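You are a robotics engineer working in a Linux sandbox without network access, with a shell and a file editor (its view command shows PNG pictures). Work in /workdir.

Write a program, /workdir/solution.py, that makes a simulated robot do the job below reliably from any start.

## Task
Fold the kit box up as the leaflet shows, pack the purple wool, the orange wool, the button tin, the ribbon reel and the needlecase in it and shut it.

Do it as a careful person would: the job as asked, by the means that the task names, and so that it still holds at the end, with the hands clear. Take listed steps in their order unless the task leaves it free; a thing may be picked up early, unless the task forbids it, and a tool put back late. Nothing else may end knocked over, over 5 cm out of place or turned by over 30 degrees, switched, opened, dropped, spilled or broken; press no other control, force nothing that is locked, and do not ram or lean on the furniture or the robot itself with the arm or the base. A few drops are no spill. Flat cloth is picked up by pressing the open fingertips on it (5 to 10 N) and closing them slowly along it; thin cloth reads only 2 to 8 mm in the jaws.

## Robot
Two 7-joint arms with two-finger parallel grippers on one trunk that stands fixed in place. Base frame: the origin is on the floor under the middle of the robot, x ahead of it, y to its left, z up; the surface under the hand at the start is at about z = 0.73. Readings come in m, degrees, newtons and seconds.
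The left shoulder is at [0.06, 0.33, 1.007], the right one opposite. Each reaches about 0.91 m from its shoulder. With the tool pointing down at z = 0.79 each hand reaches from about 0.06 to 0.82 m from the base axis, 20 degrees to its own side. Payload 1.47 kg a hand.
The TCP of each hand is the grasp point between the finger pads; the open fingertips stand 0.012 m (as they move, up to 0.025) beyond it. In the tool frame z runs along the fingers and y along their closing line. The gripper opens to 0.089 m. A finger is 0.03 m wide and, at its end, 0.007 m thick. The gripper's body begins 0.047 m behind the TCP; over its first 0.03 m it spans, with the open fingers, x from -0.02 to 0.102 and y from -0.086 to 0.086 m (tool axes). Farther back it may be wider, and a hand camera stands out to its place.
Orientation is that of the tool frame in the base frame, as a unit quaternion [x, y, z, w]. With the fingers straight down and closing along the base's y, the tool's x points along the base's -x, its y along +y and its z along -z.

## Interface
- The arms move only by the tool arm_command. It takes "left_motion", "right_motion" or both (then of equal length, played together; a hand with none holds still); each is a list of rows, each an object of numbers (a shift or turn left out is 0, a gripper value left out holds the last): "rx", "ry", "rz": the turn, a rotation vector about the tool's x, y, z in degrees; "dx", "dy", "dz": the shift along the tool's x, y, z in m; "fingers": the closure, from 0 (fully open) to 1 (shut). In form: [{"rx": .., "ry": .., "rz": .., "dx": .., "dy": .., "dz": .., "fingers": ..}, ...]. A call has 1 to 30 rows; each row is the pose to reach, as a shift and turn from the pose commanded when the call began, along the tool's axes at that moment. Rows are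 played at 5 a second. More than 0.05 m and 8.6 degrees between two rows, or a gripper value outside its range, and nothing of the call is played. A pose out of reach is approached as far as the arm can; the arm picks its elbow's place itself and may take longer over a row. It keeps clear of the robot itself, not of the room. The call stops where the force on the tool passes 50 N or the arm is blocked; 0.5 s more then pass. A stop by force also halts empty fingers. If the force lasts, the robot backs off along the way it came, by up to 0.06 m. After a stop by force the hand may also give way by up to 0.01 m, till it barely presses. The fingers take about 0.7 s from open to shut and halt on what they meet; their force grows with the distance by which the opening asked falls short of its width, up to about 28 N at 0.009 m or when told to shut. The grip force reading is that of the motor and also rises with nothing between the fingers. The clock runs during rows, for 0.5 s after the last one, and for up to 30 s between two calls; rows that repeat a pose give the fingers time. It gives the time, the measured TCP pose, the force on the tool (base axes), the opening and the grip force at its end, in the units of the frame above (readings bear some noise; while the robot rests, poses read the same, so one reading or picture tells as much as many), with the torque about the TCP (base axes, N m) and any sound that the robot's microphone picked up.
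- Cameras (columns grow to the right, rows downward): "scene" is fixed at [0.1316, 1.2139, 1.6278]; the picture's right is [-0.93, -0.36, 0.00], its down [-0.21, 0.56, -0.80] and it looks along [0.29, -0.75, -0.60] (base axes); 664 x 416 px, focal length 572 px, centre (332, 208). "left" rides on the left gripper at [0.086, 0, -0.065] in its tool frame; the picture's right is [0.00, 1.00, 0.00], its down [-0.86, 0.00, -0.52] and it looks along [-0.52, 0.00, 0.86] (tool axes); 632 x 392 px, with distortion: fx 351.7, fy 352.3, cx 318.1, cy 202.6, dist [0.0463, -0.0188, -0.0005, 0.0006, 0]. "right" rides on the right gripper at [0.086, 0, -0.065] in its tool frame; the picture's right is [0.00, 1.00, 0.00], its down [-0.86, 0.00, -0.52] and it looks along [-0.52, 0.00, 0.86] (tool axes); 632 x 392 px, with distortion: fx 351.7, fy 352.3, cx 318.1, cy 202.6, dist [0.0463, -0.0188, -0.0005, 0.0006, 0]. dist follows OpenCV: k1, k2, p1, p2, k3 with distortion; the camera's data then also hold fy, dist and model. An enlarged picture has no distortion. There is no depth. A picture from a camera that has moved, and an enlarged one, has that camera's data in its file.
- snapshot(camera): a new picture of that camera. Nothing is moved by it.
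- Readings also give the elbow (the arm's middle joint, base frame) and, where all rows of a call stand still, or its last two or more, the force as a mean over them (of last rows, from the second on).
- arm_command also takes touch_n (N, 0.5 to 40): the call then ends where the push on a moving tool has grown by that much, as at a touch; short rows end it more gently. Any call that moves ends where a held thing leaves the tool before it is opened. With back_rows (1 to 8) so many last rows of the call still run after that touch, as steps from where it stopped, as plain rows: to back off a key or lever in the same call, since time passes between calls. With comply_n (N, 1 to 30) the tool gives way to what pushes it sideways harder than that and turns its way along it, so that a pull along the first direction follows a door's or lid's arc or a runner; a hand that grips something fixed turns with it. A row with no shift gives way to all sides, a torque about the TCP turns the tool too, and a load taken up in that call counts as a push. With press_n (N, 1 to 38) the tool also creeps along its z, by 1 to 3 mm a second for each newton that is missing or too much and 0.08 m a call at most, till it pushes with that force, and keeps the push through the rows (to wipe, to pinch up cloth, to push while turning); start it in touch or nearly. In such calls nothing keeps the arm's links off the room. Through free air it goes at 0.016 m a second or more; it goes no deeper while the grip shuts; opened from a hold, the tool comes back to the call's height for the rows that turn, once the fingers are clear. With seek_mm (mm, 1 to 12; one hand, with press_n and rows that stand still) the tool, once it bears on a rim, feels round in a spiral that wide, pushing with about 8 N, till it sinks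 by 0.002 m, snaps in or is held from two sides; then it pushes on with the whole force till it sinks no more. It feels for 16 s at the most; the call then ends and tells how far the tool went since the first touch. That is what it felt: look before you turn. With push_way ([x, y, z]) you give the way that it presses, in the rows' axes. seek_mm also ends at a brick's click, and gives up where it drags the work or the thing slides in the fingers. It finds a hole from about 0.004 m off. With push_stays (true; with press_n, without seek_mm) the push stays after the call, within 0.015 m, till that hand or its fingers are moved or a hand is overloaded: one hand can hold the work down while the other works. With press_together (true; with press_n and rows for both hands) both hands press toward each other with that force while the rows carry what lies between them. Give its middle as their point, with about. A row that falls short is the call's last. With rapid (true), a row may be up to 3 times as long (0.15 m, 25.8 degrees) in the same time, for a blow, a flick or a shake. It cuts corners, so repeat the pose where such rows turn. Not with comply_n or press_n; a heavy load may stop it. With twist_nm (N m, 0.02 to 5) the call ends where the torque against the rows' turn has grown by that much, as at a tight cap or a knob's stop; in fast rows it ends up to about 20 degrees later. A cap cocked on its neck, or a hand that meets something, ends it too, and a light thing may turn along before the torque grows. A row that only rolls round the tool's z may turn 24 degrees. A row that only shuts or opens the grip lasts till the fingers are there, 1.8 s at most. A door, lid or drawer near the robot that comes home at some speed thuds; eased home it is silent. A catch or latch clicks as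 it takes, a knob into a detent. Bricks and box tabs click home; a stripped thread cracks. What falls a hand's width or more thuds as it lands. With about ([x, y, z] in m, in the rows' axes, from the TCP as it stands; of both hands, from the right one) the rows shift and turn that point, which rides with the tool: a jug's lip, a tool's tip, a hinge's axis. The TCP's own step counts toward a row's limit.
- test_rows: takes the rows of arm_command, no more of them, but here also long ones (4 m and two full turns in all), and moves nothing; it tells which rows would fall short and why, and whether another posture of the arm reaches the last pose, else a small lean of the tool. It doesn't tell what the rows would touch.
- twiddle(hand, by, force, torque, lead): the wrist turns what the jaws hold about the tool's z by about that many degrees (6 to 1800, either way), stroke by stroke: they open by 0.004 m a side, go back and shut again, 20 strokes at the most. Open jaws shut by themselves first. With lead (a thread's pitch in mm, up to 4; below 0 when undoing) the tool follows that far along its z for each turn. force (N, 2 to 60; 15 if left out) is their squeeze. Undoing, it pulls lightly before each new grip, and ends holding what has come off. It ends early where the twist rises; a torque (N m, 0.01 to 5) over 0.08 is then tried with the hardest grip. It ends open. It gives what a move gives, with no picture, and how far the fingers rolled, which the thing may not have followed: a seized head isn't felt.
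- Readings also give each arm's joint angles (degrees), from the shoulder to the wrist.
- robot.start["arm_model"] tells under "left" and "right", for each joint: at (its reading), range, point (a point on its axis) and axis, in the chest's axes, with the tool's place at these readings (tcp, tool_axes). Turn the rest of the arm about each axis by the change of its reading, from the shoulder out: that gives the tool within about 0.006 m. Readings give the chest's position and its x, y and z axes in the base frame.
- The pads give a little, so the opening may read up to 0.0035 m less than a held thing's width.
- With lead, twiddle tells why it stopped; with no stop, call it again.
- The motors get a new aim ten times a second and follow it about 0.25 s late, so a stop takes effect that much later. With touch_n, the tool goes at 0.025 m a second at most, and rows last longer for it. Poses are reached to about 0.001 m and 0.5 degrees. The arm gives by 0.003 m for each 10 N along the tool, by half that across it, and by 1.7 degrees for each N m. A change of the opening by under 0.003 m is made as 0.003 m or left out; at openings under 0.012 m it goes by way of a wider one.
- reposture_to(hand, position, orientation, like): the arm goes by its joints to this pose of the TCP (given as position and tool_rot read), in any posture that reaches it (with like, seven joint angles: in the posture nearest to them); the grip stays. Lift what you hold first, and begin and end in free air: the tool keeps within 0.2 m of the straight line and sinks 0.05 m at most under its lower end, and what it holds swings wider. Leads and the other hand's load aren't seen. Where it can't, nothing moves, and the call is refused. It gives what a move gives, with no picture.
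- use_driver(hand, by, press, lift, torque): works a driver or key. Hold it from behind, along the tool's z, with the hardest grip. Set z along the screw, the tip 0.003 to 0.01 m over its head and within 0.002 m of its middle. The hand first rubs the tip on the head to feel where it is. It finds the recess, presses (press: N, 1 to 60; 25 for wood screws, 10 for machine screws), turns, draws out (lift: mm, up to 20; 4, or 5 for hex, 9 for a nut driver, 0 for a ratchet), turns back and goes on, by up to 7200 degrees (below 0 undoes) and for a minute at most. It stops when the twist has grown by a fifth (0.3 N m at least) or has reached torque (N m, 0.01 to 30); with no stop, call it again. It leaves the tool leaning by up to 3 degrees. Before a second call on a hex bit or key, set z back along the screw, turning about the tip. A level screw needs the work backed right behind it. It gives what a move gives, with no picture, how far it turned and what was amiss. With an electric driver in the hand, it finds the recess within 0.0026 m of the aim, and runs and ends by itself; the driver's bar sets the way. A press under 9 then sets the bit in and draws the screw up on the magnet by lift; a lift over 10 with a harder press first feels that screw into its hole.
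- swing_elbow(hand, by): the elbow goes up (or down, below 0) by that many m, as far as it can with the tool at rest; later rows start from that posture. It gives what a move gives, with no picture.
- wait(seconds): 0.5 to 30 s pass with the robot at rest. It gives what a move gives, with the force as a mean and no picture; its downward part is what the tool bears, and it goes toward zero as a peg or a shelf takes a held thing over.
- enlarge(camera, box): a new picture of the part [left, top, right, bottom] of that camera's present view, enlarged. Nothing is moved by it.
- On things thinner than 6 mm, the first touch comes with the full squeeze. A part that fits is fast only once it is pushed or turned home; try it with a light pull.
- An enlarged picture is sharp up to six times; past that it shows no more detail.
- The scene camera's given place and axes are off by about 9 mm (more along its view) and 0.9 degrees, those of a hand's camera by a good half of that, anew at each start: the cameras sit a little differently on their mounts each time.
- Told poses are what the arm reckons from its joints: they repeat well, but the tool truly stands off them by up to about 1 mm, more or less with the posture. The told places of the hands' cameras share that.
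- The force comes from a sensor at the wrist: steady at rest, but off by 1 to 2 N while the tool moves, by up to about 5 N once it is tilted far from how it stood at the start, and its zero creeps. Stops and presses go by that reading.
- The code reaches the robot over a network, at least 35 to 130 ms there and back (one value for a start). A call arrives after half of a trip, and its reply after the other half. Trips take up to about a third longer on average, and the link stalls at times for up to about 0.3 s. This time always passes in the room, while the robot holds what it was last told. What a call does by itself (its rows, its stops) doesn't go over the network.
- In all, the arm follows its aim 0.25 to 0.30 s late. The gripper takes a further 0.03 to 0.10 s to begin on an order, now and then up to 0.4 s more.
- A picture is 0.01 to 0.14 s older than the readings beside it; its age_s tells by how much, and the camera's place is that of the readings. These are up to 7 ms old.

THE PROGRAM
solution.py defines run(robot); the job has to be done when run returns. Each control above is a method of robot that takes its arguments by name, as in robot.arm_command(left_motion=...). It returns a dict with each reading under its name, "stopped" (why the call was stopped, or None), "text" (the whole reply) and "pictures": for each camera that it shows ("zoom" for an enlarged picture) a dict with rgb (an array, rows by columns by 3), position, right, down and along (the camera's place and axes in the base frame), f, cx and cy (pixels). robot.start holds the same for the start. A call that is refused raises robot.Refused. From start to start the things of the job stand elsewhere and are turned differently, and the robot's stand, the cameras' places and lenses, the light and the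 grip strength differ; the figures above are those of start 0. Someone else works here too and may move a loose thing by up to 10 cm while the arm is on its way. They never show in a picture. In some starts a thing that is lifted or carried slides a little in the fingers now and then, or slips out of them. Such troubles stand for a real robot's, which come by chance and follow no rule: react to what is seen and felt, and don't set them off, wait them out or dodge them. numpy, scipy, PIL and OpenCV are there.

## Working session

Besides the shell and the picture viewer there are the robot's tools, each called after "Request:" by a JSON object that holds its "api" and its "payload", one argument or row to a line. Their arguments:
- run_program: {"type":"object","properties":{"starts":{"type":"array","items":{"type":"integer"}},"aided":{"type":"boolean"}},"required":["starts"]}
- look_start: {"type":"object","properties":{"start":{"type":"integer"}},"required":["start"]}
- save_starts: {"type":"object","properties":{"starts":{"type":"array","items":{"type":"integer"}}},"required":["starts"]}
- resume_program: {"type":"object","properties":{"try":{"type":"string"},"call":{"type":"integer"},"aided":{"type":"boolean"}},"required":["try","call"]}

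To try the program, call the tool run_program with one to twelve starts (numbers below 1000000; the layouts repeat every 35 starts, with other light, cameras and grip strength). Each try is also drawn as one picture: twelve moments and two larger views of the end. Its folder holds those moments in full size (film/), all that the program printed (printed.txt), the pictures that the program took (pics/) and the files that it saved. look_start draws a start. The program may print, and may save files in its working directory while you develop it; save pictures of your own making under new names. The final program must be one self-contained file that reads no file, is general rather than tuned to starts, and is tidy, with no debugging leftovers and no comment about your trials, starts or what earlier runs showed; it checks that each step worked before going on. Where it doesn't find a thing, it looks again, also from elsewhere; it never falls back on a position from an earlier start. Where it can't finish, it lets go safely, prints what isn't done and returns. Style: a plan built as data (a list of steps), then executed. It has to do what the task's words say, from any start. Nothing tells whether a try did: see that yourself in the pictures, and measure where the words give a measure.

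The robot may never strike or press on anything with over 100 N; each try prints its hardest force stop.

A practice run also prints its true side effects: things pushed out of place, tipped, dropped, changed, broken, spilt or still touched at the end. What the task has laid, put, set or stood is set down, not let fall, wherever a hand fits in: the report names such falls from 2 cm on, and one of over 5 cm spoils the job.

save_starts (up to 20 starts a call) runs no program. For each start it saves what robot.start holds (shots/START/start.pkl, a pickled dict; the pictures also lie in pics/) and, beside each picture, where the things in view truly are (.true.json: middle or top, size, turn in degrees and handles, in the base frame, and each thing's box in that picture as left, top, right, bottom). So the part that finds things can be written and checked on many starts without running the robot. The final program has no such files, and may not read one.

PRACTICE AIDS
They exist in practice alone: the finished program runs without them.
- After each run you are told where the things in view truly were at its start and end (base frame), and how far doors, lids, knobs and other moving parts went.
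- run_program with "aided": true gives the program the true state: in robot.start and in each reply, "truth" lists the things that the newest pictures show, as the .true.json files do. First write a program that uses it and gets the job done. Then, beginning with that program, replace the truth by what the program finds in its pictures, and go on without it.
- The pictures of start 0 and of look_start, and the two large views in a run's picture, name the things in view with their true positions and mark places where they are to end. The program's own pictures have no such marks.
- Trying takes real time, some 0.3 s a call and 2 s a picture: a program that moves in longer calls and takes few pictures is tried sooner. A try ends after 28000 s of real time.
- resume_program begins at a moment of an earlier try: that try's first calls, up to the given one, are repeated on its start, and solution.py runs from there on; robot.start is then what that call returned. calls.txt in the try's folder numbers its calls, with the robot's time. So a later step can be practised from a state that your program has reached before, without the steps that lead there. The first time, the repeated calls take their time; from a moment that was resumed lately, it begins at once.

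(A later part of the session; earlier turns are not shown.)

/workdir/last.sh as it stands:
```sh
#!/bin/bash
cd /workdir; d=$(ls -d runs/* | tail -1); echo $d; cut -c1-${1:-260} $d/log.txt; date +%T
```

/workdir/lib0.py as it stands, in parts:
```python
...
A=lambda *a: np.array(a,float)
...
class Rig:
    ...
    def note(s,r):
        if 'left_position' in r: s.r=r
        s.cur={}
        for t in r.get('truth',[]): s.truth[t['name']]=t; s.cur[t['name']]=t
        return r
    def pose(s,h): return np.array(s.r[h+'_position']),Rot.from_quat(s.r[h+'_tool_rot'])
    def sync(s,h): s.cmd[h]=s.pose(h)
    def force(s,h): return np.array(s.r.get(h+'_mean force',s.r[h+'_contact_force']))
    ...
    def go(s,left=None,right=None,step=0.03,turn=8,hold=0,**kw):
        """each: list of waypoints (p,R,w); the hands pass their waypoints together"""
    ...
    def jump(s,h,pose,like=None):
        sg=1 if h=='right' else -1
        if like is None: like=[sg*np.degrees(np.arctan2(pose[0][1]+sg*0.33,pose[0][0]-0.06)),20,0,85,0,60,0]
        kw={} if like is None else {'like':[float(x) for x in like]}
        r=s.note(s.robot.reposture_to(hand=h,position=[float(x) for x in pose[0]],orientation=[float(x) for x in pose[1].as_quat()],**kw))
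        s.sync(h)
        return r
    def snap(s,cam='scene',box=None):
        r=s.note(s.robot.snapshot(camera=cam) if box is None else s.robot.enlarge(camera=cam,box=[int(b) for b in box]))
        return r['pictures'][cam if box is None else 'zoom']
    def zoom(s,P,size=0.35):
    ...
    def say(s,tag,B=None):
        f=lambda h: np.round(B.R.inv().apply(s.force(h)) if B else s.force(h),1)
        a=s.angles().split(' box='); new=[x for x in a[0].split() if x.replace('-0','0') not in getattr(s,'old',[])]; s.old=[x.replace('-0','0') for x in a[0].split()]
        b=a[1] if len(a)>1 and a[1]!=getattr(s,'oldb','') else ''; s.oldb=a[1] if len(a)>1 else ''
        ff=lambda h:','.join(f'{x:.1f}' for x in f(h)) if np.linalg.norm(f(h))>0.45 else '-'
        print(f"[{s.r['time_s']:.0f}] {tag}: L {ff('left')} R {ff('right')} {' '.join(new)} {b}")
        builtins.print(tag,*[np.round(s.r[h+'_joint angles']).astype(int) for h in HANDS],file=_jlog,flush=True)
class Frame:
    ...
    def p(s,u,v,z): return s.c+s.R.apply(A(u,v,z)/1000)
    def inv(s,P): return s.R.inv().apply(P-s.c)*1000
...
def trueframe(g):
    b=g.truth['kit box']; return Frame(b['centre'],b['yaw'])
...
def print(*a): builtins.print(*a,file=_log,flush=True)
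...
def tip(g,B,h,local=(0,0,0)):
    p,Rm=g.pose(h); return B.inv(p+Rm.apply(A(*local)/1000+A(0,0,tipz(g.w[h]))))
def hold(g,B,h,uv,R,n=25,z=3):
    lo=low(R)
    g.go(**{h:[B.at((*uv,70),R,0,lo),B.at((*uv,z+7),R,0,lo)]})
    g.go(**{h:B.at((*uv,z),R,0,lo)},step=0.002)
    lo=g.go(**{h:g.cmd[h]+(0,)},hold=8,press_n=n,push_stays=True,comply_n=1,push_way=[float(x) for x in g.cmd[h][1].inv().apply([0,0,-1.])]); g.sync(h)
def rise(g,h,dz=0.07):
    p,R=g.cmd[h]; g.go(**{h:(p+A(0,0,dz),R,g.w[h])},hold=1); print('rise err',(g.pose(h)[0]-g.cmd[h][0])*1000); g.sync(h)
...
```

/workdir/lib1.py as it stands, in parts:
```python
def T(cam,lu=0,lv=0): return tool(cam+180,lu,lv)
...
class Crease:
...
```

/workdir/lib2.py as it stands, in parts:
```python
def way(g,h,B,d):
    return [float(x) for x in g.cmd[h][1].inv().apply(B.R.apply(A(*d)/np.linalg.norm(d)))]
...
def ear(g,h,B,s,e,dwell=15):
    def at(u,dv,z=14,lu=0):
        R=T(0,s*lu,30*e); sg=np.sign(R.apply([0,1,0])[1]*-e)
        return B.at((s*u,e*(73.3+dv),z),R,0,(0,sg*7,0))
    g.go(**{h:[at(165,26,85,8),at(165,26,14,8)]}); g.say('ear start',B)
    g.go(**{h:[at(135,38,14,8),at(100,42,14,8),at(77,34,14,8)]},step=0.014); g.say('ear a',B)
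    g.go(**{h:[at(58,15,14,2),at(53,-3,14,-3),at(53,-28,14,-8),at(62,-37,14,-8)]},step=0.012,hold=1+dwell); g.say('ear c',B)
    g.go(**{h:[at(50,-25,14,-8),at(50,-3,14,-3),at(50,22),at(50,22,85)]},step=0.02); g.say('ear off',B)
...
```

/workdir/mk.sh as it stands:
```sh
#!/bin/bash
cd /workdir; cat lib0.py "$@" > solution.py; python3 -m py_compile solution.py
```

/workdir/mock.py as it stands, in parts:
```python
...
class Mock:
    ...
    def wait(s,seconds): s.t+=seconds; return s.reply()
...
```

Request:
{"api": "resume_program", "payload": {
  "try": "036_start8",
  "call": 69,
  "aided": true
}}

```text
start 8: the program ran to its end; ended at 150 s after 8 calls; force stops 0; side effects: kit box is still touched; kit box front is still touched; kit box inner is still touched; picture: runs/037_start8/film.png
truly, at the start (base frame, m): kit box middle [0.447, 0.132, 0.731], turned 24.0 degrees; purple wool middle [0.614, -0.101, 0.739], turned 137.0 degrees; kit box inside top [0.446, 0.134, 0.733], turned 24.0 degrees; orange wool middle [0.764, -0.165, 0.739], turned -13.0 degrees; button tin middle [0.55, -0.238, 0.739], turned 137.0 degrees; ribbon reel middle [0.687, -0.264, 0.738], turned 145.0 degrees; needlecase middle [0.83, -0.079, 0.738], turned 155.0 degrees; kit box front wall middle [0.488, 0.039, 0.731], turned to -0.0 degrees (shut 90.0, open 0.0); kit box wall top middle [0.499, 0.014, 0.731], turned to -0.0 degrees (shut 90.0, open 0.0); kit box left side middle [0.336, 0.083, 0.731], turned to 0.0 degrees (shut 90.0, open 0.0); kit box back wall middle [0.406, 0.225, 0.731], turned to -0.0 degrees (shut 90.0, open 0.0); kit box right side middle [0.558, 0.181, 0.731], turned to 0.0 degrees (shut 90.0, open 0.0); kit box inner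 wall middle [0.51, -0.011, 0.731], turned to -0.0 degrees (shut 90.0, open 0.0); kit box left front ear middle [0.377, -0.01, 0.731], turned to -0.0 degrees (shut 90.0, open 0.0); kit box right front ear middle [0.599, 0.087, 0.731], turned to -0.0 degrees (shut 90.0, open 0.0); kit box left back ear middle [0.296, 0.176, 0.731], turned to 0.0 degrees (shut 90.0, open 0.0)
truly, at the end (base frame, m): kit box middle [0.423, 0.097, 0.732], turned 16.0 degrees; purple wool middle [0.614, -0.101, 0.739], turned 137.0 degrees; kit box inside top [0.422, 0.098, 0.733], turned 16.0 degrees; orange wool middle [0.764, -0.165, 0.739], turned -13.0 degrees; ribbon reel middle [0.687, -0.264, 0.738], turned 145.0 degrees; needlecase middle [0.83, -0.079, 0.738], turned 155.0 degrees; kit box wall top middle [0.443, 0.026, 0.781], turned to 96.6 degrees (shut 90.0, open 0.0); kit box inner wall middle [0.44, 0.037, 0.758], turned to 62.5 degrees (shut 90.0, open 0.0); kit box front wall middle [0.444, 0.023, 0.757], turned to 88.7 degrees (shut 90.0, open 0.0); kit box back wall middle [0.395, 0.194, 0.731], turned to 0.4 degrees (shut 90.0, open 0.0); kit box left side middle [0.33, 0.07, 0.756], turned to 90.5 degrees (shut 90.0, open 0.0); kit box right side middle [0.515, 0.124, 0.756], turned to 90.5 degrees (shut 90.0, open 0.0); kit box left back ear middle [0.288, 0.157, 0.756], turned to -35.3 degrees (shut 90.0, open 0.0); kit box right back ear middle [0.506, 0.219, 0.756], turned to -39.1 degrees (shut 90.0, open 0.0); kit box lid middle [0.368, 0.286, 0.732], turned to -0.2 degrees (shut 90.0, open 0.0); kit box left lid wing middle [0.261, 0.258, 0.732], turned to 0.2 degrees (shut 90.0, open 0.0)
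truly, parts that move: kit box front wall turns from 90 (shut) to 0 (open) degrees: -0 at the start, -0 to 90.7 on the way, 88.7 at the end; kit box wall top turns from 90 (shut) to 0 (open) degrees: -0 at the start, -0 to 98.4 on the way, 96.6 at the end; kit box left side turns from 90 (shut) to 0 (open) degrees: 0 at the start, 0 to 90.5 on the way, 90.5 at the end; kit box back wall turns from 90 (shut) to 0 (open) degrees: -0 at the start, -0 to 0.4 on the way, 0.4 at the end; kit box right side turns from 90 (shut) to 0 (open) degrees: 0 at the start, 0 to 90.5 on the way, 90.5 at the end; kit box inner wall turns from 90 (shut) to 0 (open) degrees: -0 at the start, -0 to 62.5 on the way, 62.5 at the end; kit box left front ear turns from 90 (shut) to 0 (open) degrees: -0 at the start, -0 to 95.9 on the way, 89.6 at the end; kit box right front ear turns from 90 (shut) to 0 (open) degrees: -0 at the start, -0 to 95.8 on the way, 89.6 at the end
```

```bash
cd /workdir && ./last.sh 200; python3 mont.py -1 2 632 last4
```

```text
runs/037_start8
== s_t
[146] now: L 0.7,0.6,28.8 R -4.3,-2.5,17.1 BW=0 FW=90 IW=58 LBE=-35 LFE=90 LS=90 RBE=-39 RFE=90 RS=90 WT=98 [0.423, 0.097, 0.731] 16.0 tilt 0
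[147] up 3 21.1 26.3: L 0.5,0.7,29.1 R -1.5,-1.0,11.4 IW=59 
[]
[148] up 6 21.1 25.7: L 0.3,0.8,29.4 R 1.2,-0.6,5.7  
[]
[149] up 9 20.7 24.9: L 0.0,0.8,29.7 R 4.0,0.7,0.2 FW=89 IW=61 WT=97 
[]
[150] up 12 20.0 23.6: L -0.4,0.7,30.1 R 4.6,1.1,0.1 IW=62 [0.423, 0.097, 0.732] 16.0 tilt 0
[]
12:14:18
/workdir/runs/037_start8 4
```

View /workdir/pics/m.png

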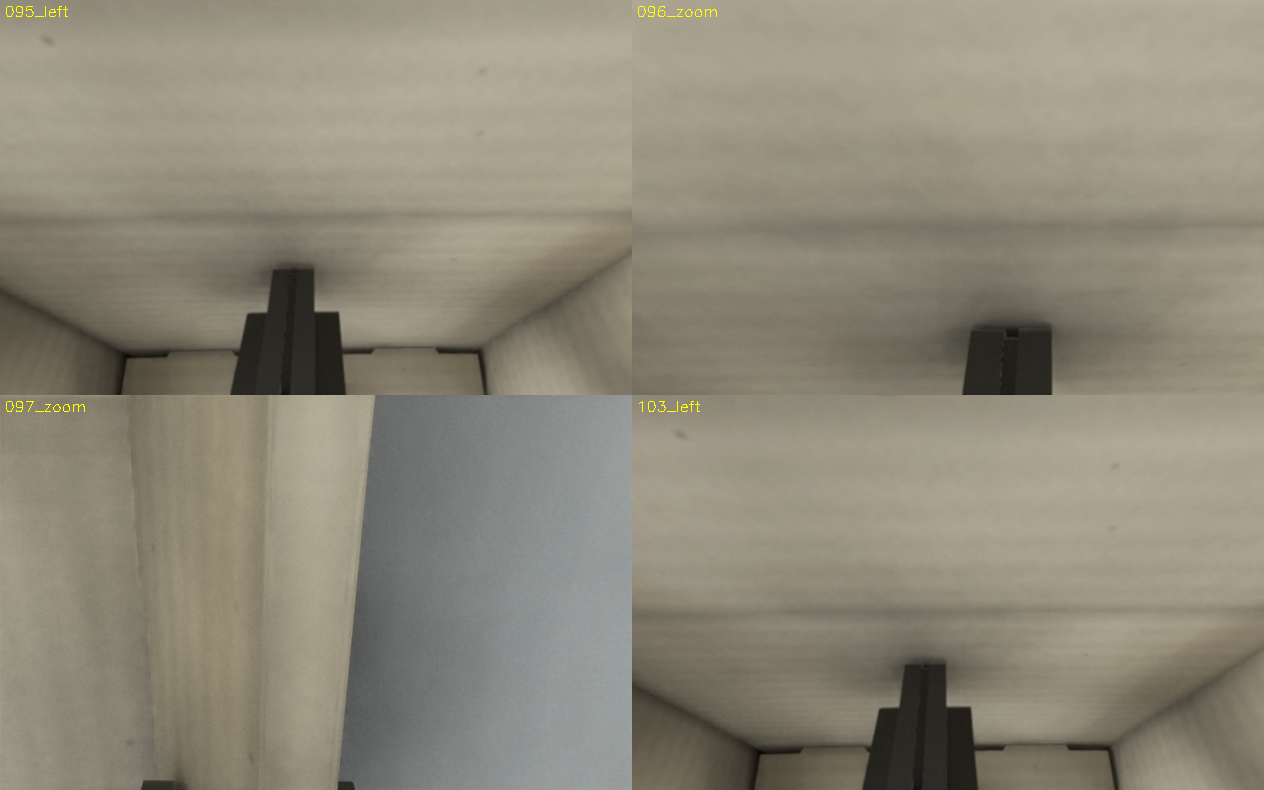

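```bash
cd /workdir && cat > e2.py <<'EOF'
def snd(r): return [l for l in r['text'].split('\n') if 'sound' in l or 'click' in l or 'hear' in l]
def s_t(g):
    B=trueframe(g); h='right'
    def st(tag,r): g.say(f'{tag} {g.r[h+"_opening"]*1000:.1f} {g.r[h+"_finger_force"]} tip {np.round(tip(g,B,h),1)} {snd(r)}',B)
    g.sync(h); g.w[h]=0.0177
    st('a',g.go(right=[B.at((0,-64,20),T(0),30),B.at((0,-63.5,3),T(0),31)],step=0.004,hold=2))
    st('b',g.go(right=B.at((0,-65,3),T(0),22),step=0.003,hold=3))
    st('c',g.go(right=B.at((0,-67,4),T(0),0),step=0.003,hold=4))
    st('d',g.go(right=B.at((0,-70,7),T(0),0),step=0.003,hold=3))
    st('e',g.go(right=B.at((0,-73,10),T(0),0),step=0.003,hold=3))
    g.snap('left')
STAGES=[s_t]; FROM=0
EOF
./mk.sh lib1.py lib2.py e2.py
```

```text
(no output)
```

Request:
{"api": "resume_program", "payload": {
  "try": "036_start8",
  "call": 67,
  "aided": true
}}

```text
start 8: the program ran to its end; ended at 153 s after 6 calls; force stops 0; side effects: kit box is still touched; kit box front is still touched; kit box inner is still touched; picture: runs/038_start8/film.png
truly, at the start (base frame, m): kit box middle [0.447, 0.132, 0.731], turned 24.0 degrees; purple wool middle [0.614, -0.101, 0.739], turned 137.0 degrees; kit box inside top [0.446, 0.134, 0.733], turned 24.0 degrees; orange wool middle [0.764, -0.165, 0.739], turned -13.0 degrees; button tin middle [0.55, -0.238, 0.739], turned 137.0 degrees; ribbon reel middle [0.687, -0.264, 0.738], turned 145.0 degrees; needlecase middle [0.83, -0.079, 0.738], turned 155.0 degrees; kit box front wall middle [0.488, 0.039, 0.731], turned to -0.0 degrees (shut 90.0, open 0.0); kit box wall top middle [0.499, 0.014, 0.731], turned to -0.0 degrees (shut 90.0, open 0.0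); kit box left side middle [0.336, 0.083, 0.731], turned to 0.0 degrees (shut 90.0, open 0.0); kit box back wall middle [0.406, 0.225, 0.731], turned to -0.0 degrees (shut 90.0, open 0.0); kit box right side middle [0.558, 0.181, 0.731], turned to 0.0 degrees (shut 90.0, open 0.0); kit box inner wall middle [0.51, -0.011, 0.731], turned to -0.0 degrees (shut 90.0, open 0.0); kit box left front ear middle [0.377, -0.01, 0.731], turned to -0.0 degrees (shut 90.0, open 0.0); kit box right front ear middle [0.599, 0.087, 0.731], turned to -0.0 degrees (shut 90.0, open 0.0); kit box left back ear middle [0.296, 0.176, 0.731], turned to 0.0 degrees (shut 90.0, open 0.0)
truly, at the end (base frame, m): kit box middle [0.423, 0.097, 0.731], turned 16.0 degrees; purple wool middle [0.614, -0.101, 0.739], turned 137.0 degrees; kit box inside top [0.423, 0.099, 0.733], turned 16.0 degrees; orange wool middle [0.764, -0.165, 0.739], turned -13.0 degrees; ribbon reel middle [0.687, -0.264, 0.738], turned 145.0 degrees; needlecase middle [0.83, -0.079, 0.738], turned 155.0 degrees; kit box inner wall middle [0.443, 0.03, 0.758], turned to 108.4 degrees (shut 90.0, open 0.0); kit box front wall middle [0.445, 0.024, 0.756], turned to 90.0 degrees (shut 90.0, open 0.0); kit box wall top middle [0.444, 0.027, 0.782], turned to 71.8 degrees (shut 90.0, open 0.0); kit box back wall middle [0.395, 0.194, 0.731], turned to 0.2 degrees (shut 90.0, open 0.0); kit box left front ear middle [0.379, 0.008, 0.756], turned to 89.6 degrees (shut 90.0, open 0.0); kit box right front ear middle [0.508, 0.045, 0.756], turned to 89.6 degrees (shut 90.0, open 0.0); kit box left side middle [0.331, 0.07, 0.756], turned to 90.5 degrees (shut 90.0, open 0.0); kit box right side middle [0.516, 0.124, 0.756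], turned to 90.5 degrees (shut 90.0, open 0.0); kit box left back ear middle [0.289, 0.157, 0.756], turned to -35.3 degrees (shut 90.0, open 0.0); kit box right back ear middle [0.506, 0.22, 0.756], turned to -39.1 degrees (shut 90.0, open 0.0)
truly, parts that move: kit box front wall turns from 90 (shut) to 0 (open) degrees: -0 at the start, -0 to 90.7 on the way, 90 at the end; kit box wall top turns from 90 (shut) to 0 (open) degrees: -0 at the start, -0 to 98.4 on the way, 71.8 at the end; kit box left side turns from 90 (shut) to 0 (open) degrees: 0 at the start, 0 to 90.5 on the way, 90.5 at the end; kit box back wall turns from 90 (shut) to 0 (open) degrees: -0 at the start, -0 to 0.2 on the way, 0.2 at the end; kit box right side turns from 90 (shut) to 0 (open) degrees: 0 at the start, 0 to 90.5 on the way, 90.5 at the end; kit box inner wall turns from 90 (shut) to 0 (open) degrees: -0 at the start, -0 to 108.5 on the way, 108.4 at the end; kit box left front ear turns from 90 (shut) to 0 (open) degrees: -0 at the start, -0 to 95.9 on the way, 89.6 at the end; kit box right front ear turns from 90 (shut) to 0 (open) degrees: -0 at the start, -0 to 95.8 on the way, 89.6 at the end
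```

```bash
cd /workdir && ./last.sh 200
```

```text
runs/038_start8
== s_t
[146] a 32.6 4.7 tip [ -1.5 -62.1   2.8] []: L 0.6,0.7,29.0 R -4.3,-3.5,12.1 BW=0 FW=90 IW=54 LBE=-35 LFE=90 LS=90 RBE=-39 RFE=90 RS=90 WT=97 [0.423, 0.097, 0.731] 16.0 tilt 0
[147] b 28.1 14.1 tip [ -1.6 -64.3   2.9] []: L 0.6,0.7,28.9 R -3.8,-4.7,13.0 FW=89 IW=60 
[149] c 24.4 23.4 tip [ -1.4 -66.    3.6] []: L 0.6,0.8,29.0 R -3.4,-4.3,12.4 IW=71 WT=90 
[152] d 18.9 19.9 tip [ -1.3 -68.7   3.8] []: L 0.4,0.8,29.3 R -0.4,-1.9,6.2 IW=91 WT=78 
[153] e 9.2 21.4 tip [ -1.4 -73.6   3.9] []: L 0.2,0.9,29.5 R 1.2,-2.6,1.1 FW=90 IW=108 WT=72 
12:17:59
```

```bash
cd /workdir && tail -2 runs/038_start8/calls.txt; cat > e2.py <<'EOF'
def snd(r): return [l for l in r['text'].split('\n') if 'sound' in l or 'click' in l or 'hear' in l]
def s_t(g):
    B=trueframe(g); h='right'
    def st(tag,r): g.say(f'{tag} {g.r[h+"_opening"]*1000:.1f} {g.r[h+"_finger_force"]} tip {np.round(tip(g,B,h),1)} {snd(r)}',B)
    g.cmd[h]=B.at((0,-73,10),T(0),0)[:2]; g.w[h]=0
    st('a',g.go(right=[B.at((0,-72.5,5),T(0),12)],step=0.004,hold=3))
    st('b',g.go(right=[B.at((0,-72.5,24),T(0),12)],step=0.006,hold=1))
    st('c',g.go(right=B.at((0,-73,24),T(0),0),step=0.003,hold=3))
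    st('d',g.go(right=B.at((0,-73,14),T(0),0),step=0.003,hold=1))
    st('e',g.go(right=B.at((0,-73,6),T(0),0),step=0.003,hold=1))
    st('f',g.go(right=[B.at((0,-73,12),T(0),0),B.at((0,-73,12),T(0),30)],hold=2))
    g.snap('left')
    st('g',g.go(right=[B.at((0,-73,65),T(0),30),B.at((0,-73,65),T(0),0)],hold=2))
    r=g.go(right=[B.at((0,-73,40),T(0),0)],step=0.003,hold=2); st('h',r); print(r['text'][:900])
    st('i',g.go(right=[B.at((0,-73,90),T(0),0)],hold=2))
    g.snap('left')
STAGES=[s_t]; FROM=0
EOF
./mk.sh lib1.py lib2.py e2.py
```

```text
72 153.1 s arm_command
73 153.1 s snapshot
```

Request:
{"api": "resume_program", "payload": {
  "try": "038_start8",
  "call": 72,
  "aided": true
}}

```text
start 8: the program ran to its end; ended at 170 s after 12 calls; force stops 0; side effects: kit box is still touched; picture: runs/039_start8/film.png
truly, at the start (base frame, m): kit box middle [0.447, 0.132, 0.731], turned 24.0 degrees; purple wool middle [0.614, -0.101, 0.739], turned 137.0 degrees; kit box inside top [0.446, 0.134, 0.733], turned 24.0 degrees; orange wool middle [0.764, -0.165, 0.739], turned -13.0 degrees; button tin middle [0.55, -0.238, 0.739], turned 137.0 degrees; ribbon reel middle [0.687, -0.264, 0.738], turned 145.0 degrees; needlecase middle [0.83, -0.079, 0.738], turned 155.0 degrees; kit box front wall middle [0.488, 0.039, 0.731], turned to -0.0 degrees (shut 90.0, open 0.0); kit box wall top middle [0.499, 0.014, 0.731], turned to -0.0 degrees (shut 90.0, open 0.0); kit box left side middle [0.336, 0.083, 0.731], turned to 0.0 degrees (shut 90.0, open 0.0); kit box back wall middle [0.406, 0.225, 0.731], turned to -0.0 degrees (shut 90.0, open 0.0); kit box right side middle [0.558, 0.181, 0.731], turned to 0.0 degrees (shut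 90.0, open 0.0); kit box inner wall middle [0.51, -0.011, 0.731], turned to -0.0 degrees (shut 90.0, open 0.0); kit box left front ear middle [0.377, -0.01, 0.731], turned to -0.0 degrees (shut 90.0, open 0.0); kit box right front ear middle [0.599, 0.087, 0.731], turned to -0.0 degrees (shut 90.0, open 0.0); kit box left back ear middle [0.296, 0.176, 0.731], turned to 0.0 degrees (shut 90.0, open 0.0)
truly, at the end (base frame, m): kit box middle [0.423, 0.097, 0.731], turned 16.0 degrees; purple wool middle [0.614, -0.101, 0.739], turned 137.0 degrees; kit box inside top [0.422, 0.099, 0.733], turned 16.0 degrees; orange wool middle [0.764, -0.165, 0.739], turned -13.0 degrees; needlecase middle [0.83, -0.079, 0.738], turned 155.0 degrees; kit box back wall middle [0.394, 0.194, 0.732], turned to 0.4 degrees (shut 90.0, open 0.0); kit box wall top middle [0.444, 0.027, 0.781], turned to 88.5 degrees (shut 90.0, open 0.0); kit box inner wall middle [0.442, 0.03, 0.757], turned to 90.7 degrees (shut 90.0, open 0.0); kit box front wall middle [0.444, 0.024, 0.756], turned to 89.4 degrees (shut 90.0, open 0.0); kit box left side middle [0.33, 0.07, 0.756], turned to 90.5 degrees (shut 90.0, open 0.0); kit box right side middle [0.515, 0.124, 0.756], turned to 90.5 degrees (shut 90.0, open 0.0); kit box left front ear middle [0.379, 0.008, 0.756], turned to 89.6 degrees (shut 90.0, open 0.0); kit box right front ear middle [0.508, 0.046, 0.756], turned to 89.6 degrees (shut 90.0, open 0.0); kit box left back ear middle [0.288, 0.158, 0.756], turned to -35.3 degrees (shut 90.0, open 0.0); kit box right back ear middle [0.505, 0.22, 0.756], turned to -39.1 degrees (shut 90.0, open 0.0); kit box lid middle [0.368, 0.287, 0.732], turned to -0.4 degrees (shut 90.0, open 0.0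)
truly, parts that move: kit box front wall turns from 90 (shut) to 0 (open) degrees: -0 at the start, -0 to 90.5 on the way, 89.4 at the end; kit box wall top turns from 90 (shut) to 0 (open) degrees: -0 at the start, -0 to 98.1 on the way, 88.5 at the end; kit box left side turns from 90 (shut) to 0 (open) degrees: 0 at the start, 0 to 90.5 on the way, 90.5 at the end; kit box back wall turns from 90 (shut) to 0 (open) degrees: -0 at the start, -0 to 0.4 on the way, 0.4 at the end; kit box right side turns from 90 (shut) to 0 (open) degrees: 0 at the start, 0 to 90.5 on the way, 90.5 at the end; kit box inner wall turns from 90 (shut) to 0 (open) degrees: -0 at the start, -0 to 108.5 on the way, 90.7 at the end; kit box left front ear turns from 90 (shut) to 0 (open) degrees: -0 at the start, -0 to 91.7 on the way, 89.6 at the end; kit box right front ear turns from 90 (shut) to 0 (open) degrees: -0 at the start, -0 to 91.7 on the way, 89.6 at the end
```

```bash
cd /workdir && ./last.sh 200
```

```text
runs/039_start8
== s_t
[155] a 13.3 3.2 tip [ -1.2 -72.1   2.5] ['heard: click, click']: L 0.4,0.9,29.3 R -1.0,-3.3,7.9 BW=0 FW=90 IW=99 LBE=-35 LFE=90 LS=90 RBE=-39 RFE=90 RS=90 WT=80 [0.423, 0.097, 0.731] 16.0 tilt 0
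STOP stopped in row 3 (right hand): the held thing left
[157] b 11.5 0.1 tip [  0.2 -72.3  24.6] []: L -0.6,1.3,29.9 R -0.0,-0.5,0.0  
[159] c 9.6 27.5 tip [  0.5 -73.1  25.1] []: L -0.4,1.3,30.0 R 0.1,-0.7,1.9 IW=100 WT=81 
[161] d 9.6 27.8 tip [  0.6 -72.9  24.9] []: L 0.2,1.2,29.2 R -9.2,-5.2,20.7  
[162] e 9.6 27.6 tip [  1.3 -73.   22.6] []: L 0.9,1.0,28.4 R -13.9,-8.1,33.4 IW=99 
[164] f 30.3 0.0 tip [  0.  -72.8  11.4] []: L -0.4,1.4,29.9 R - IW=98 
[166] g 0.0 22.9 tip [  0.1 -72.9  65.3] []: L -0.3,1.4,29.8 R -  
[169] h 0.0 21.8 tip [  0.1 -71.4  51.9] []: L 0.6,1.2,28.7 R -10.0,-3.9,21.9 IW=91 WT=88 
time_s: 168.9
left_position: [0.4099, 0.1416, 0.7604]
left_tool_rot: [0.587, 0.782, -0.127, 0.17]
left_contact_force: [0.1, 1.3, 28.8]
left_mean force: [0.23, 1.27, 28.73]
left_still pressing with: 30
left_moment: [0.18, 0.04, 0.01]
left_opening: 0.0
left_finger_force: 21.9
left_joint angles: [-84.6, -26.0, 110.9, 147.3, 89.5, 39.9, 57.4]
left_elbow: [0.0951, 0.1812, 1.2621]
right_position: [0.4428, 0.0283, 0.8061]
right_tool_rot: [0.99, 0.142, 0.0, -0.002]
right_contact_force: [-8.5, -6.6, 22.0]
right_mean force: [-8.51, -6.54, 21.86]
right_moment: [-0.14, 0.13, -0.01]
right_opening: 0.0
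right_finger_force: 21.8
right_joint angles: [47.3, 23.0, -4.6, 115.2, 3.1, 41.8, 24.6]
right_elbow: [0.1729, -0.213, 1.256]
right joints allow a turn about the tool's z of: [190.0, -240.0]
chest position: [-0.0009, -0.0003, 1.0069]
chest axes: [[1.0, 0.0, 0.0009], [0.0, 1.0, 0.0003], [-0.0009, -0.0003,
[170] i 0.0 22.7 tip [  0.5 -72.9  90.4] []: L -0.2,1.4,29.8 R -0.6,0.0,0.4 FW=89 
12:19:44
```

```bash
cd /workdir && tail -2 runs/039_start8/calls.txt; cat >> lib2.py <<'EOF'
def snd(r): return [l for l in r['text'].split('\n') if 'heard' in l]
def lift(g,h,C,comp=6,amax=65,w=80):
    B=C.B; L=C.L
    g.go(**{h:[C.at(L+7,70,w,3),C.at(L+7,7,w,3)]})
    goal=C.at(L+7,-5,w,3)
    g.go(**{h:goal},touch_n=2,step=0.003)
    z=-5+(g.pose(h)[0][2]-goal[0][2])*1000; print('table',round(z,1)); z-=2.0
    r=L-comp
    g.go(**{h:[C.at(L+5,z,w,3),C.at(r,z,w,3)]},step=0.004,hold=1); g.say('edge',B)
    arc=lambda a: C.at(r*np.cos(a),z+r*np.sin(a),w,3)
    g.go(**{h:[arc(a) for a in np.radians(list(range(2,20,2))+list(range(20,amax+1,5)))]}); g.say('lifted',B)
def over2(g,h,C,amax=160,dwell=0,w=80,lean=0):
    B=C.B; L=C.L; rho=0.75*L
    def arc(a):
        t=np.radians(a); return C.at(rho*np.cos(t)+1.5*np.sin(t),1.5+rho*np.sin(t)-1.5*np.cos(t),w,lean)
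    g.go(**{h:[arc(x) for x in np.linspace(90,amax,9)]},step=0.007,hold=1+dwell); g.say('arc',B)
    g.go(**{h:[arc(x) for x in np.linspace(amax,80,6)[1:]]+[C.at(20,45,w,lean),C.at(20,85,w,lean)]},hold=1); g.say('released',B)
def s_backears(g):
    B=trueframe(g)
    g.go(right=[B.at((0,-73,75),T(0),30),B.at((0,-73,22),T(0),30)]); g.go(right=B.at((0,-73,22),T(0),0),hold=2); g.say('grip',B)
    rise(g,'left',0.11)
    g.jump('left',B.at((150,110,110),T(0,8,30),0))
    ear(g,'left',B,1,1); ear(g,'left',B,-1,1)
def s_wings(g):
    B=trueframe(g)
    g.go(right=[B.at((0,-73,22),T(0),30),B.at((0,-73,110),T(0),30)])
    g.jump('left',B.at((100,260,110),T(90),80))
    g.jump('right',B.at((0,100,130),T(-90,0,-25),0))
    hold(g,B,'right',(0,160),T(-90,0,-25),35); g.say('hold',B)
    for s in (1,-1):
        C=Crease(B,(92*s,222),(s,0),41,90)
        lift(g,'left',C,6); over2(g,'left',C,165)
def s_flap(g):
    B=trueframe(g)
    C=Crease(B,(0,268.7),(0,1),40.3,0)
    g.jump('left',C.at(47,90,30,3))
    lift(g,'left',C,6,w=30); over2(g,'left',C,185,25,w=20,lean=15)
    g.zoom(B.p(0,150,30),0.45)
EOF
cat > e2.py <<'EOF'
def s_pre(g):
    B=trueframe(g)
    g.jump('left',B.at((0,50,90),T(90,0,25),0)); hold(g,B,'left',(0,50),T(90,0,25),30)
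    g.jump('right',B.at((0,-73,90),T(0),0)); g.say('pre')
STAGES=[s_pre,s_backears,s_wings,s_flap]; FROM=1
EOF
./mk.sh lib1.py lib2.py e2.py;  python3 mock.py 0.422 0.096 16 pre grip 'ear off' hold lifted released
```

```text
83 170.3 s arm_command
84 170.4 s snapshot
pre                    t=  11 gap   45 | l reach 300 j4  27 low  31 | r reach 454 j7  38 low 154
grip                   t=  14 gap   61 | l reach 300 j4  32 low  31 | r reach 452 j4  65 low  86
ear off                t=  31 gap   44 | l reach 430 j4  28 low  36 | r reach 446 j4  65 low  86
ear off                t=  44 gap   51 | l reach 263 j4   0 low  36 ERR 364 | r reach 446 j4  65 low  86
hold                   t=  57 gap   60 | l reach 327 j4  16 low 118 | r reach 527 j4  65 low  31
lifted                 t=  66 gap   19 | l reach 337 j4  33 low  51 | r reach 526 j7  68 low  31
released               t=  71 gap   19 | l reach 302 j4  22 low  66 | r reach 526 j7  68 low  31
lifted                 t=  81 gap    9 | l reach 244 j4   0 low  55 ERR 27 | r reach 526 j7  68 low  31
released               t=  86 gap   19 | l reach 204 j4   5 low  66 | r reach 526 j7  68 low  31
lifted                 t=  98 gap   51 | l reach 224 j4  14 low  62 | r reach 526 j7  68 low  31
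released               t= 109 gap   24 | l reach 224 j4  16 low  56 | r reach 526 j7  68 low  31
```

```bash
cd /workdir && python3 - <<'EOF'
s=open('lib2.py').read()
s=s.replace("""    rise(g,'left',0.11)
""","""    rise(g,'left',0.11)
    C=Frame((0.49,0.08),-5)
    g.go(right=[Frame(B.c+(C.c-B.c)*t,B.yaw+(C.yaw-B.yaw)*t).at((0,-73,22),T(0),0) for t in np.linspace(0,1,12)[1:]],hold=1); g.say('moved',C)
    B=C
    if type(g.robot).__name__=='Mock': g.robot.truth[0].update(centre=[0.49,0.08,0.731],yaw=-5)
""")
open('lib2.py','w').write(s)
EOF
./mk.sh lib1.py lib2.py e2.py;  python3 mock.py 0.422 0.096 16 pre grip 'ear off' hold lifted released
python3 - <<'EOF'
import json,glob,numpy as np
for s in range(35):
    T={}
    for f in glob.glob(f'/workdir/shots/{s}/pics/*.true.json'):
        for t in json.load(open(f))['things']: T[t['name']]=t
    b=T['kit box']
    print(s,f"{b['centre'][0]:.2f},{b['centre'][1]:.2f},{b['yaw']:.0f} |",' '.join(f"{T[n]['centre'][0]:.2f},{T[n]['centre'][1]:.2f}" if n in T else '?' for n in('purple wool','orange wool','button tin','ribbon reel','needlecase')),[ (n,T[n].get('centre'),T[n].get('yaw')) for n in T if 'kit box' not in n and n not in('purple wool','orange wool','button tin','ribbon reel','needlecase')])
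EOF
```

```text
pre                    t=  11 gap   45 | l reach 300 j4  27 low  31 | r reach 454 j7  38 low 154
grip                   t=  14 gap   61 | l reach 300 j4  32 low  31 | r reach 452 j4  65 low  86
ear off                t=  34 gap   44 | l reach 582 j4  28 low  36 | r reach 466 j4  65 low  86
ear off                t=  47 gap   51 | l reach 378 j4  13 low  36 | r reach 466 j4  69 low  86
hold                   t=  60 gap   60 | l reach 486 j4  41 low 118 | r reach 572 j7  46 low  31
lifted                 t=  69 gap   19 | l reach 490 j4  67 low  51 | r reach 572 j7  48 low  31
released               t=  74 gap   19 | l reach 452 j4  53 low  66 | r reach 572 j7  48 low  31
lifted                 t=  84 gap   19 | l reach 390 j4  25 low  55 | r reach 572 j7  48 low  31
released               t=  89 gap   19 | l reach 352 j4  33 low  66 | r reach 572 j7  48 low  31
lifted                 t= 101 gap   51 | l reach 395 j4  49 low  62 | r reach 572 j7  48 low  31
released               t= 112 gap   24 | l reach 405 j4  51 low  56 | r reach 572 j7  48 low  31
0 0.49,0.28,-51 | 0.82,-0.11 0.54,0.04 0.78,0.01 0.63,0.02 0.43,0.04 []
1 0.58,0.17,-1 | 0.72,-0.17 0.59,-0.18 0.70,-0.08 0.86,-0.07 0.44,-0.03 []
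2 0.53,0.24,50 | 0.47,-0.05 0.58,0.00 0.75,-0.18 0.71,-0.01 0.86,-0.06 []
3 0.48,0.26,55 | 0.55,-0.11 0.58,0.03 0.41,0.03 0.76,-0.02 0.49,0.01 []
4 0.58,0.22,38 | 0.56,-0.04 0.49,-0.12 0.88,-0.09 0.68,-0.06 0.73,-0.20 []
5 0.65,0.18,84 | 0.59,-0.06 0.47,-0.07 0.69,-0.10 0.81,-0.19 0.70,-0.18 []
6 0.57,0.17,125 | 0.82,-0.20 0.57,-0.25 0.56,-0.09 0.70,-0.17 0.72,-0.06 []
7 0.59,0.21,26 | 0.71,-0.20 0.54,-0.16 0.80,-0.07 0.67,-0.05 0.80,0.01 []
8 0.45,0.13,24 | 0.61,-0.10 0.76,-0.17 0.55,-0.24 0.69,-0.26 0.83,-0.08 []
9 0.51,0.26,50 | 0.44,0.00 0.81,-0.09 0.43,-0.08 0.65,-0.07 0.54,-0.14 []
10 0.54,0.15,118 | 0.64,-0.04 0.73,-0.18 0.52,-0.19 0.72,-0.04 0.87,-0.13 []
11 0.60,0.23,82 | 0.63,-0.18 0.76,-0.01 0.62,-0.07 0.75,-0.15 0.46,-0.05 []
12 0.51,0.19,-18 | 0.44,-0.11 0.70,0.02 0.85,-0.05 0.74,-0.10 0.67,-0.20 []
13 0.52,0.26,13 | 0.45,-0.05 0.61,-0.12 0.73,-0.12 0.56,0.01 0.81,-0.03 []
14 0.57,0.16,-26 | 0.46,-0.08 0.62,-0.23 0.54,-0.13 0.75,-0.09 0.84,-0.15 []
15 0.48,0.18,-42 | 0.60,-0.04 0.69,-0.11 0.54,-0.18 0.80,-0.06 0.43,-0.14 []
16 0.57,0.19,30 | 0.53,-0.09 0.80,-0.26 0.71,-0.09 0.61,-0.20 0.87,-0.18 []
17 0.55,0.27,17 | 0.48,-0.05 0.71,0.02 0.61,-0.05 0.49,0.04 0.81,-0.05 []
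18 0.56,0.28,57 | 0.48,0.05 0.57,0.01 0.66,-0.07 0.75,-0.00 0.60,-0.15 []
19 0.53,0.26,8 | 0.47,-0.00 0.84,0.01 0.60,-0.07 0.81,-0.08 0.49,-0.11 []
20 0.63,0.16,56 | 0.45,-0.14 0.59,-0.12 0.70,-0.13 0.82,-0.11 0.72,-0.26 []
21 0.44,0.22,23 | 0.81,0.01 0.67,-0.01 0.70,-0.10 0.60,-0.14 0.49,-0.14 []
22 0.61,0.13,-2 | 0.82,-0.22 0.52,-0.16 0.61,-0.15 0.64,-0.26 0.42,-0.06 []
23 0.53,0.17,84 | 0.83,-0.18 0.49,-0.12 0.75,-0.19 0.67,-0.16 0.58,-0.13 []
24 0.49,0.21,-10 | 0.71,-0.07 0.74,0.07 0.60,0.03 0.55,-0.14 0.46,-0.10 []
25 0.50,0.25,19 | 0.45,-0.02 0.71,0.03 0.54,-0.05 0.63,-0.07 0.81,-0.04 []
26 0.58,0.17,15 | 0.57,-0.18 0.48,-0.07 0.80,-0.01 0.71,-0.04 0.80,-0.10 []
27 0.58,0.22,31 | 0.55,-0.05 0.62,-0.20 0.40,0.02 0.70,-0.05 0.61,-0.11 []
28 0.59,0.22,13 | 0.62,-0.24 0.50,-0.06 0.52,-0.18 0.72,-0.18 0.81,-0.18 []
29 0.63,0.28,50 | 0.61,0.05 0.53,-0.01 0.66,-0.11 0.77,-0.02 0.68,-0.03 []
30 0.63,0.34,18 | 0.49,0.12 0.67,0.03 0.54,-0.00 0.79,0.03 0.70,-0.06 []
31 0.54,0.17,-9 | 0.66,-0.23 0.56,-0.10 0.71,-0.14 0.90,-0.16 0.41,-0.14 []
32 0.51,0.20,65 | 0.51,-0.11 0.69,-0.15 0.81,-0.12 0.74,0.04 0.49,-0.20 []
33 0.57,0.23,9 | 0.68,-0.17 0.65,-0.02 0.60,-0.18 0.89,-0.07 0.45,0.02 []
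34 0.58,0.14,19 | 0.65,-0.20 0.50,-0.12 0.75,-0.15 0.59,-0.12 0.81,-0.00 []
```

Request:
{"api": "resume_program", "payload": {
  "try": "039_start8",
  "call": 83,
  "aided": true
}}

```text
start 8: the program ran to its end; ended at 272 s after 42 calls; force stops 0; side effects: kit box lid is still touched; picture: runs/040_start8/film.png
truly, at the start (base frame, m): kit box middle [0.447, 0.132, 0.731], turned 24.0 degrees; purple wool middle [0.614, -0.101, 0.739], turned 137.0 degrees; kit box inside top [0.446, 0.134, 0.733], turned 24.0 degrees; orange wool middle [0.764, -0.165, 0.739], turned -13.0 degrees; button tin middle [0.55, -0.238, 0.739], turned 137.0 degrees; ribbon reel middle [0.687, -0.264, 0.738], turned 145.0 degrees; needlecase middle [0.83, -0.079, 0.738], turned 155.0 degrees; kit box front wall middle [0.488, 0.039, 0.731], turned to -0.0 degrees (shut 90.0, open 0.0); kit box wall top middle [0.499, 0.014, 0.731], turned to -0.0 degrees (shut 90.0, open 0.0); kit box left side middle [0.336, 0.083, 0.731], turned to 0.0 degrees (shut 90.0, open 0.0); kit box back wall middle [0.406, 0.225, 0.731], turned to -0.0 degrees (shut 90.0, open 0.0); kit box right side middle [0.558, 0.181, 0.731], turned to 0.0 degrees (shut 90.0, open 0.0); kit box inner wall middle [0.51, -0.011, 0.731], turned to -0.0 degrees (shut 90.0, open 0.0); kit box left front ear middle [0.377, -0.01, 0.731], turned to -0.0 degrees (shut 90.0, open 0.0); kit box right front ear middle [0.599, 0.087, 0.731], turned to -0.0 degrees (shut 90.0, open 0.0); kit box left back ear middle [0.296, 0.176, 0.731], turned to 0.0 degrees (shut 90.0, open 0.0)
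truly, at the end (base frame, m): kit box middle [0.493, 0.081, 0.732], turned -5.0 degrees; kit box inside top [0.493, 0.083, 0.733], turned -5.0 degrees; kit box lid middle [0.511, 0.278, 0.731], turned to 0.2 degrees (shut 90.0, open 0.0); kit box back wall middle [0.502, 0.182, 0.731], turned to -0.1 degrees (shut 90.0, open 0.0); kit box lid flap middle [0.517, 0.345, 0.751], turned to 101.2 degrees (shut 90.0, open 0.0); kit box right lid wing middle [0.607, 0.272, 0.75], turned to 76.7 degrees (shut 90.0, open 0.0); kit box left back ear middle [0.431, 0.162, 0.756], turned to 86.6 degrees (shut 90.0, open 0.0); kit box right back ear middle [0.568, 0.15, 0.756], turned to 84.9 degrees (shut 90.0, open 0.0); kit box left lid wing middle [0.401, 0.291, 0.732], turned to 0.4 degrees (shut 90.0, open 0.0); kit box left side middle [0.397, 0.09, 0.756], turned to 90.4 degrees (shut 90.0, open 0.0); kit box right side middle [0.589, 0.072, 0.756], turned to 90.5 degrees (shut 90.0, open 0.0); kit box inner wall middle [0.486, 0.012, 0.757], turned to 90.9 degrees (shut 90.0, open 0.0); kit box wall top middle [0.486, 0.008, 0.781], turned to 88.3 degrees (shut 90.0, open 0.0); kit box front wall middle [0.486, 0.005, 0.756], turned to 89.4 degrees (shut 90.0, open 0.0); wing nut middle [0.594, 0.657, 0.747], turned -90.0 degrees; leaflet middle [0.828, 0.272, 0.863], turned -77.0 degrees
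truly, parts that move: kit box front wall turns from 90 (shut) to 0 (open) degrees: -0 at the start, -0 to 90.5 on the way, 89.4 at the end; kit box wall top turns from 90 (shut) to 0 (open) degrees: -0 at the start, -0 to 88.7 on the way, 88.3 at the end; kit box left side turns from 90 (shut) to 0 (open) degrees: 0 at the start, 0 to 90.5 on the way, 90.4 at the end; kit box back wall turns from 90 (shut) to 0 (open) degrees: -0 at the start, -0.2 to 0.4 on the way, -0.1 at the end; kit box right side turns from 90 (shut) to 0 (open) degrees: 0 at the start, 0 to 90.5 on the way, 90.5 at the end; kit box inner wall turns from 90 (shut) to 0 (open) degrees: -0 at the start, -0 to 108.5 on the way, 90.9 at the end; kit box left front ear turns from 90 (shut) to 0 (open) degrees: -0 at the start, -0 to -0 on the way, -0 at the end; kit box right front ear turns from 90 (shut) to 0 (open) degrees: -0 at the start, -0 to -0 on the way, -0 at the end
```

```bash
cd /workdir && ./last.sh 200; python3 mont.py -1 2 632 last2
```

```text
runs/040_start8
== s_backears
[173] grip: L -0.2,1.4,29.8 R -0.1,-0.1,0.8 BW=0 FW=90 IW=92 LBE=-35 LLW=0 LS=90 L=-0 RBE=-39 RS=90 WT=89 [0.423, 0.097, 0.731] 16.0 tilt 0
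rise err [ -4.5  -0.4 -10.6]
[178] moved: L - R -  [0.491, 0.08, 0.732] -5.0 tilt 0
[182] ear start: L 0.2,-0.4,1.0 R -0.6,-0.3,0.1 RLW=0 
[184] ear a: L 1.1,0.3,-0.1 R -1.2,-0.3,0.2 LF=0 RBE=45 [0.49, 0.08, 0.732] -5.0 tilt 0
[190] ear c: L - R - LBE=-35 RBE=150 [0.491, 0.08, 0.732] -5.0 tilt 0
[192] ear off: L - R - RBE=85 
[195] ear start: L - R - LLW=0 
[197] ear a: L -0.3,0.3,-0.2 R 0.1,-0.5,0.1 LBE=43 
[203] ear c: L 0.9,0.2,-0.1 R -0.9,-0.1,0.0 LBE=154 
[205] ear off: L -0.1,-0.4,-0.2 R - LBE=87 
== s_wings
[217] hold: L - R -3.1,-2.9,24.9 LF=0 RLW=0 [0.493, 0.081, 0.731] -5.0 tilt 0
table 0.1
[222] edge: L 11.0,0.1,0.2 R -0.8,-0.2,33.9 RLW=4 [0.493, 0.081, 0.732] -5.0 tilt 0
[226] lifted: L 7.4,0.1,4.3 R -0.8,-0.1,33.5 IW=91 RLW=61 
[229] arc: L 6.9,-0.1,7.6 R -2.3,-1.2,33.3 RLW=151 
[232] released: L - R -0.9,-0.2,33.7 RLW=77 
table 0.0
[237] edge: L -5.9,0.1,8.4 R -0.5,0.3,33.3  
[242] lifted: L - R -0.8,0.1,33.4  
[244] arc: L -8.8,0.1,4.9 R 1.8,1.1,34.1  
[247] released: L - R -1.7,-1.2,35.1  
== s_flap
table 1.5
[255] edge: L -0.3,8.1,3.8 R -2.0,-1.4,35.4 LF=1 
STOP stopped in row 4 (left hand): the held thing left 
[260] lifted: L -3.1,9.9,8.2 R -1.7,-1.2,35.1 LF=56 
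[269] arc: L 0.9,-0.8,2.5 R -1.8,-1.3,35.2 LF=172 
[272] released: L - R -1.5,-1.0,34.8 LF=101 
12:27:17
/workdir/runs/040_start8 2
```

```bash
cd /workdir && tail -3 runs/040_start8/calls.txt; cat >> lib2.py <<'EOF'
def lift(g,h,C,force=10,amax=65,w=80,z0=None):
    B=C.B; L=C.L; r=L-force/2
    for k in range(3):
        g.go(**{h:[C.at(L+7,max(70,L*np.sin(np.radians(amax))),w,3),C.at(L+7,7,w,3)]})
        goal=C.at(L+7,-5,w,3)
        g.go(**{h:goal},touch_n=2,step=0.003)
        z=-5+(g.pose(h)[0][2]-goal[0][2])*1000; print('table',round(z,1)); z-=2.0
        g.go(**{h:[C.at(L+5,z,w,3),C.at(L,z,w,3)]},step=0.004)
        g.go(**{h:C.at(L,z,w,3)},hold=6,press_n=force,push_way=way(g,h,B,(*-C.n,0))); g.say('edge',B)
        arc=lambda a: C.at(r*np.cos(a),z+r*np.sin(a),w,3)
        g.cmd[h]=arc(0)[:2]
        g.go(**{h:[arc(a) for a in np.radians([1.5,3.5,6,9,12,16]+list(range(20,amax+1,5)))]}); g.say('lifted',B)
        if np.linalg.norm(g.force(h))>3 or type(g.robot).__name__=='Mock': return
        g.sync(h)
def edge(B,uvz,R,d):
    t=R.inv().apply(A(*d)); sg=lambda x: 0 if abs(x)<1e-3 else np.sign(x)
    return B.at(uvz,R,0,(15*sg(t[0]),7*sg(t[1]),0))
def lidpt(a1,a2,s=120):
    t1=np.radians(a1); t=np.radians(a1+a2)
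    return (0,76.5+49.1*np.cos(t1)+s*np.cos(t)+1.5*np.sin(t),1.5+49.1*np.sin(t1)+s*np.sin(t)-1.5*np.cos(t))
def s_back(g):
    B=trueframe(g)
    rise(g,'right',0.13)
    g.jump('right',B.at((0,-73,110),T(0),30))
    g.go(right=[B.at((0,-73,22),T(0),30)]); g.go(right=B.at((0,-73,22),T(0),0),hold=2); g.say('grip',B)
    C=Crease(B,(0,76.5),(0,1),193.7,0)
    g.jump('left',C.at(200,120,30,3))
    lift(g,'left',C,8,50,30)
    g.go(left=[C.at(140,152,30,10),C.at(200,130,30,25),C.at(230,80,0,50)],step=0.02,hold=1); g.sync('left'); g.say('lid rest',B)
    P=lambda p,l=50: edge(B,p,T(0,0,l),(0,-1,0))
    g.go(left=[P((0,290,55)),P((0,240,70))]+[P(lidpt(a,0)) for a in range(40,91,10)]+[P(lidpt(90,4))],step=0.02,hold=1); g.say('back up',B)
    g.go(left=[P(lidpt(a,0)) for a in range(80,29,-10)],hold=1); g.say('back rest',B)
def s_close(g):
    B=trueframe(g)
    g.go(right=[B.at((0,-73,22),T(0),30),B.at((0,-73,90),T(0),30)])
    R=T(-90,0,-8); g.jump('right',edge(B,(0,-72,90),R,(0,1,0)))
    g.go(right=[edge(B,(0,-72,58),R,(0,1,0))]);  g.go(right=[edge(B,(0,-72,52),R,(0,1,0))],step=0.003)
    g.go(right=g.cmd['right']+(0,),hold=8,press_n=20,push_stays=True,comply_n=1,push_way=way(g,'right',B,(0,0,-1))); g.sync('right'); g.say('top hold',B)
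    P=lambda p,l=50: edge(B,p,T(0,0,l),(0,-1,0))
    g.go(left=[P(lidpt(a,0)) for a in range(40,91,10)]+[P(lidpt(90,a)) for a in (10,20,30)],step=0.02,hold=1); g.say('lid 30',B)
    for a,l in ((45,40),(55,32),(65,24),(72,18),(78,12),(84,6),(90,0),(92,0)):
        g.go(left=P(lidpt(90,a),l),step=0.008,hold=1); g.say(f'lid {a}',B)
        if a in(65,78): g.snap('right')
    g.go(left=P(lidpt(90,92),0),hold=15); g.say('dwelt',B)
    for a in (86,78,60):
        g.go(left=P(lidpt(90,a),0),step=0.008,hold=1); g.say(f'off {a}',B)
    rise(g,'right',0.08); g.note(g.robot.wait(seconds=3)); g.say('end',B); g.zoom(B.p(0,0,30),0.4)
EOF
cat > e2.py <<'EOF'
def s_pre(g):
    B=trueframe(g)
    g.jump('left',B.at((0,280,90),T(0,0,15),0))
    g.jump('right',B.at((0,160,90),T(-90,0,-25),0)); hold(g,B,'right',(0,160),T(-90,0,-25),35); g.say('pre')
def s_w(g):
    B=trueframe(g)
    g.jump('left',B.at((-100,222,100),T(90),80))
    C=Crease(B,(-92,222),(-1,0),41,90)
    lift(g,'left',C); over2(g,'left',C,182); g.sync('left')
    g.go(left=B.at((-60,260,120),T(90),80))
STAGES=[s_pre,s_w,s_back,s_close]; FROM=1
EOF
./mk.sh lib1.py lib2.py e2.py;  python3 mock.py 0.493 0.081 -5 pre grip hold lifted released back 'lid 30' 'lid 65' 'lid 92' top end
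```

```text
123 272.0 s arm_command
124 272.0 s snapshot
125 272.1 s enlarge
pre                    t=  11 gap   52 | l reach 409 j4  56 low 147 | r reach 575 j7  38 low  31
lifted                 t=  24 gap   19 | l reach 292 j4  25 low  55 | r reach 574 j7  48 low  31
released               t=  29 gap   19 | l reach 351 j4  33 low  57 | r reach 574 j7  48 low  31
grip                   t=  38 gap   57 | l reach 337 j4  40 low 175 | r reach 578 j7  43 low  31
lifted                 t=  50 gap  155 | l reach 408 j4  49 low  62 | r reach 469 j4  70 low  86
back up                t=  58 gap   91 | l reach 490 j4  55 low  61 | r reach 469 j4  70 low  86
back rest              t=  60 gap  128 | l reach 449 j4  57 low  91 | r reach 469 j4  70 low  86
top hold               t=  69 gap  241 | l reach 449 j4  65 low  91 | r reach 476 j7  48 low 106
lid 30                 t=  73 gap   81 | l reach 442 j4  54 low 115 | r reach 437 j7  51 low 106
lid 65                 t=  78 gap   22 | l reach 408 j4  54 low 143 | r reach 437 j7  51 low 106
lid 92                 t=  83 gap  -14 | l reach 442 j4  57 low 112 | r reach 437 j7  51 low 106
end                    t=  96 gap  -17 | l reach 445 j4  64 low 112 | r reach 450 j7  50 low 106
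```

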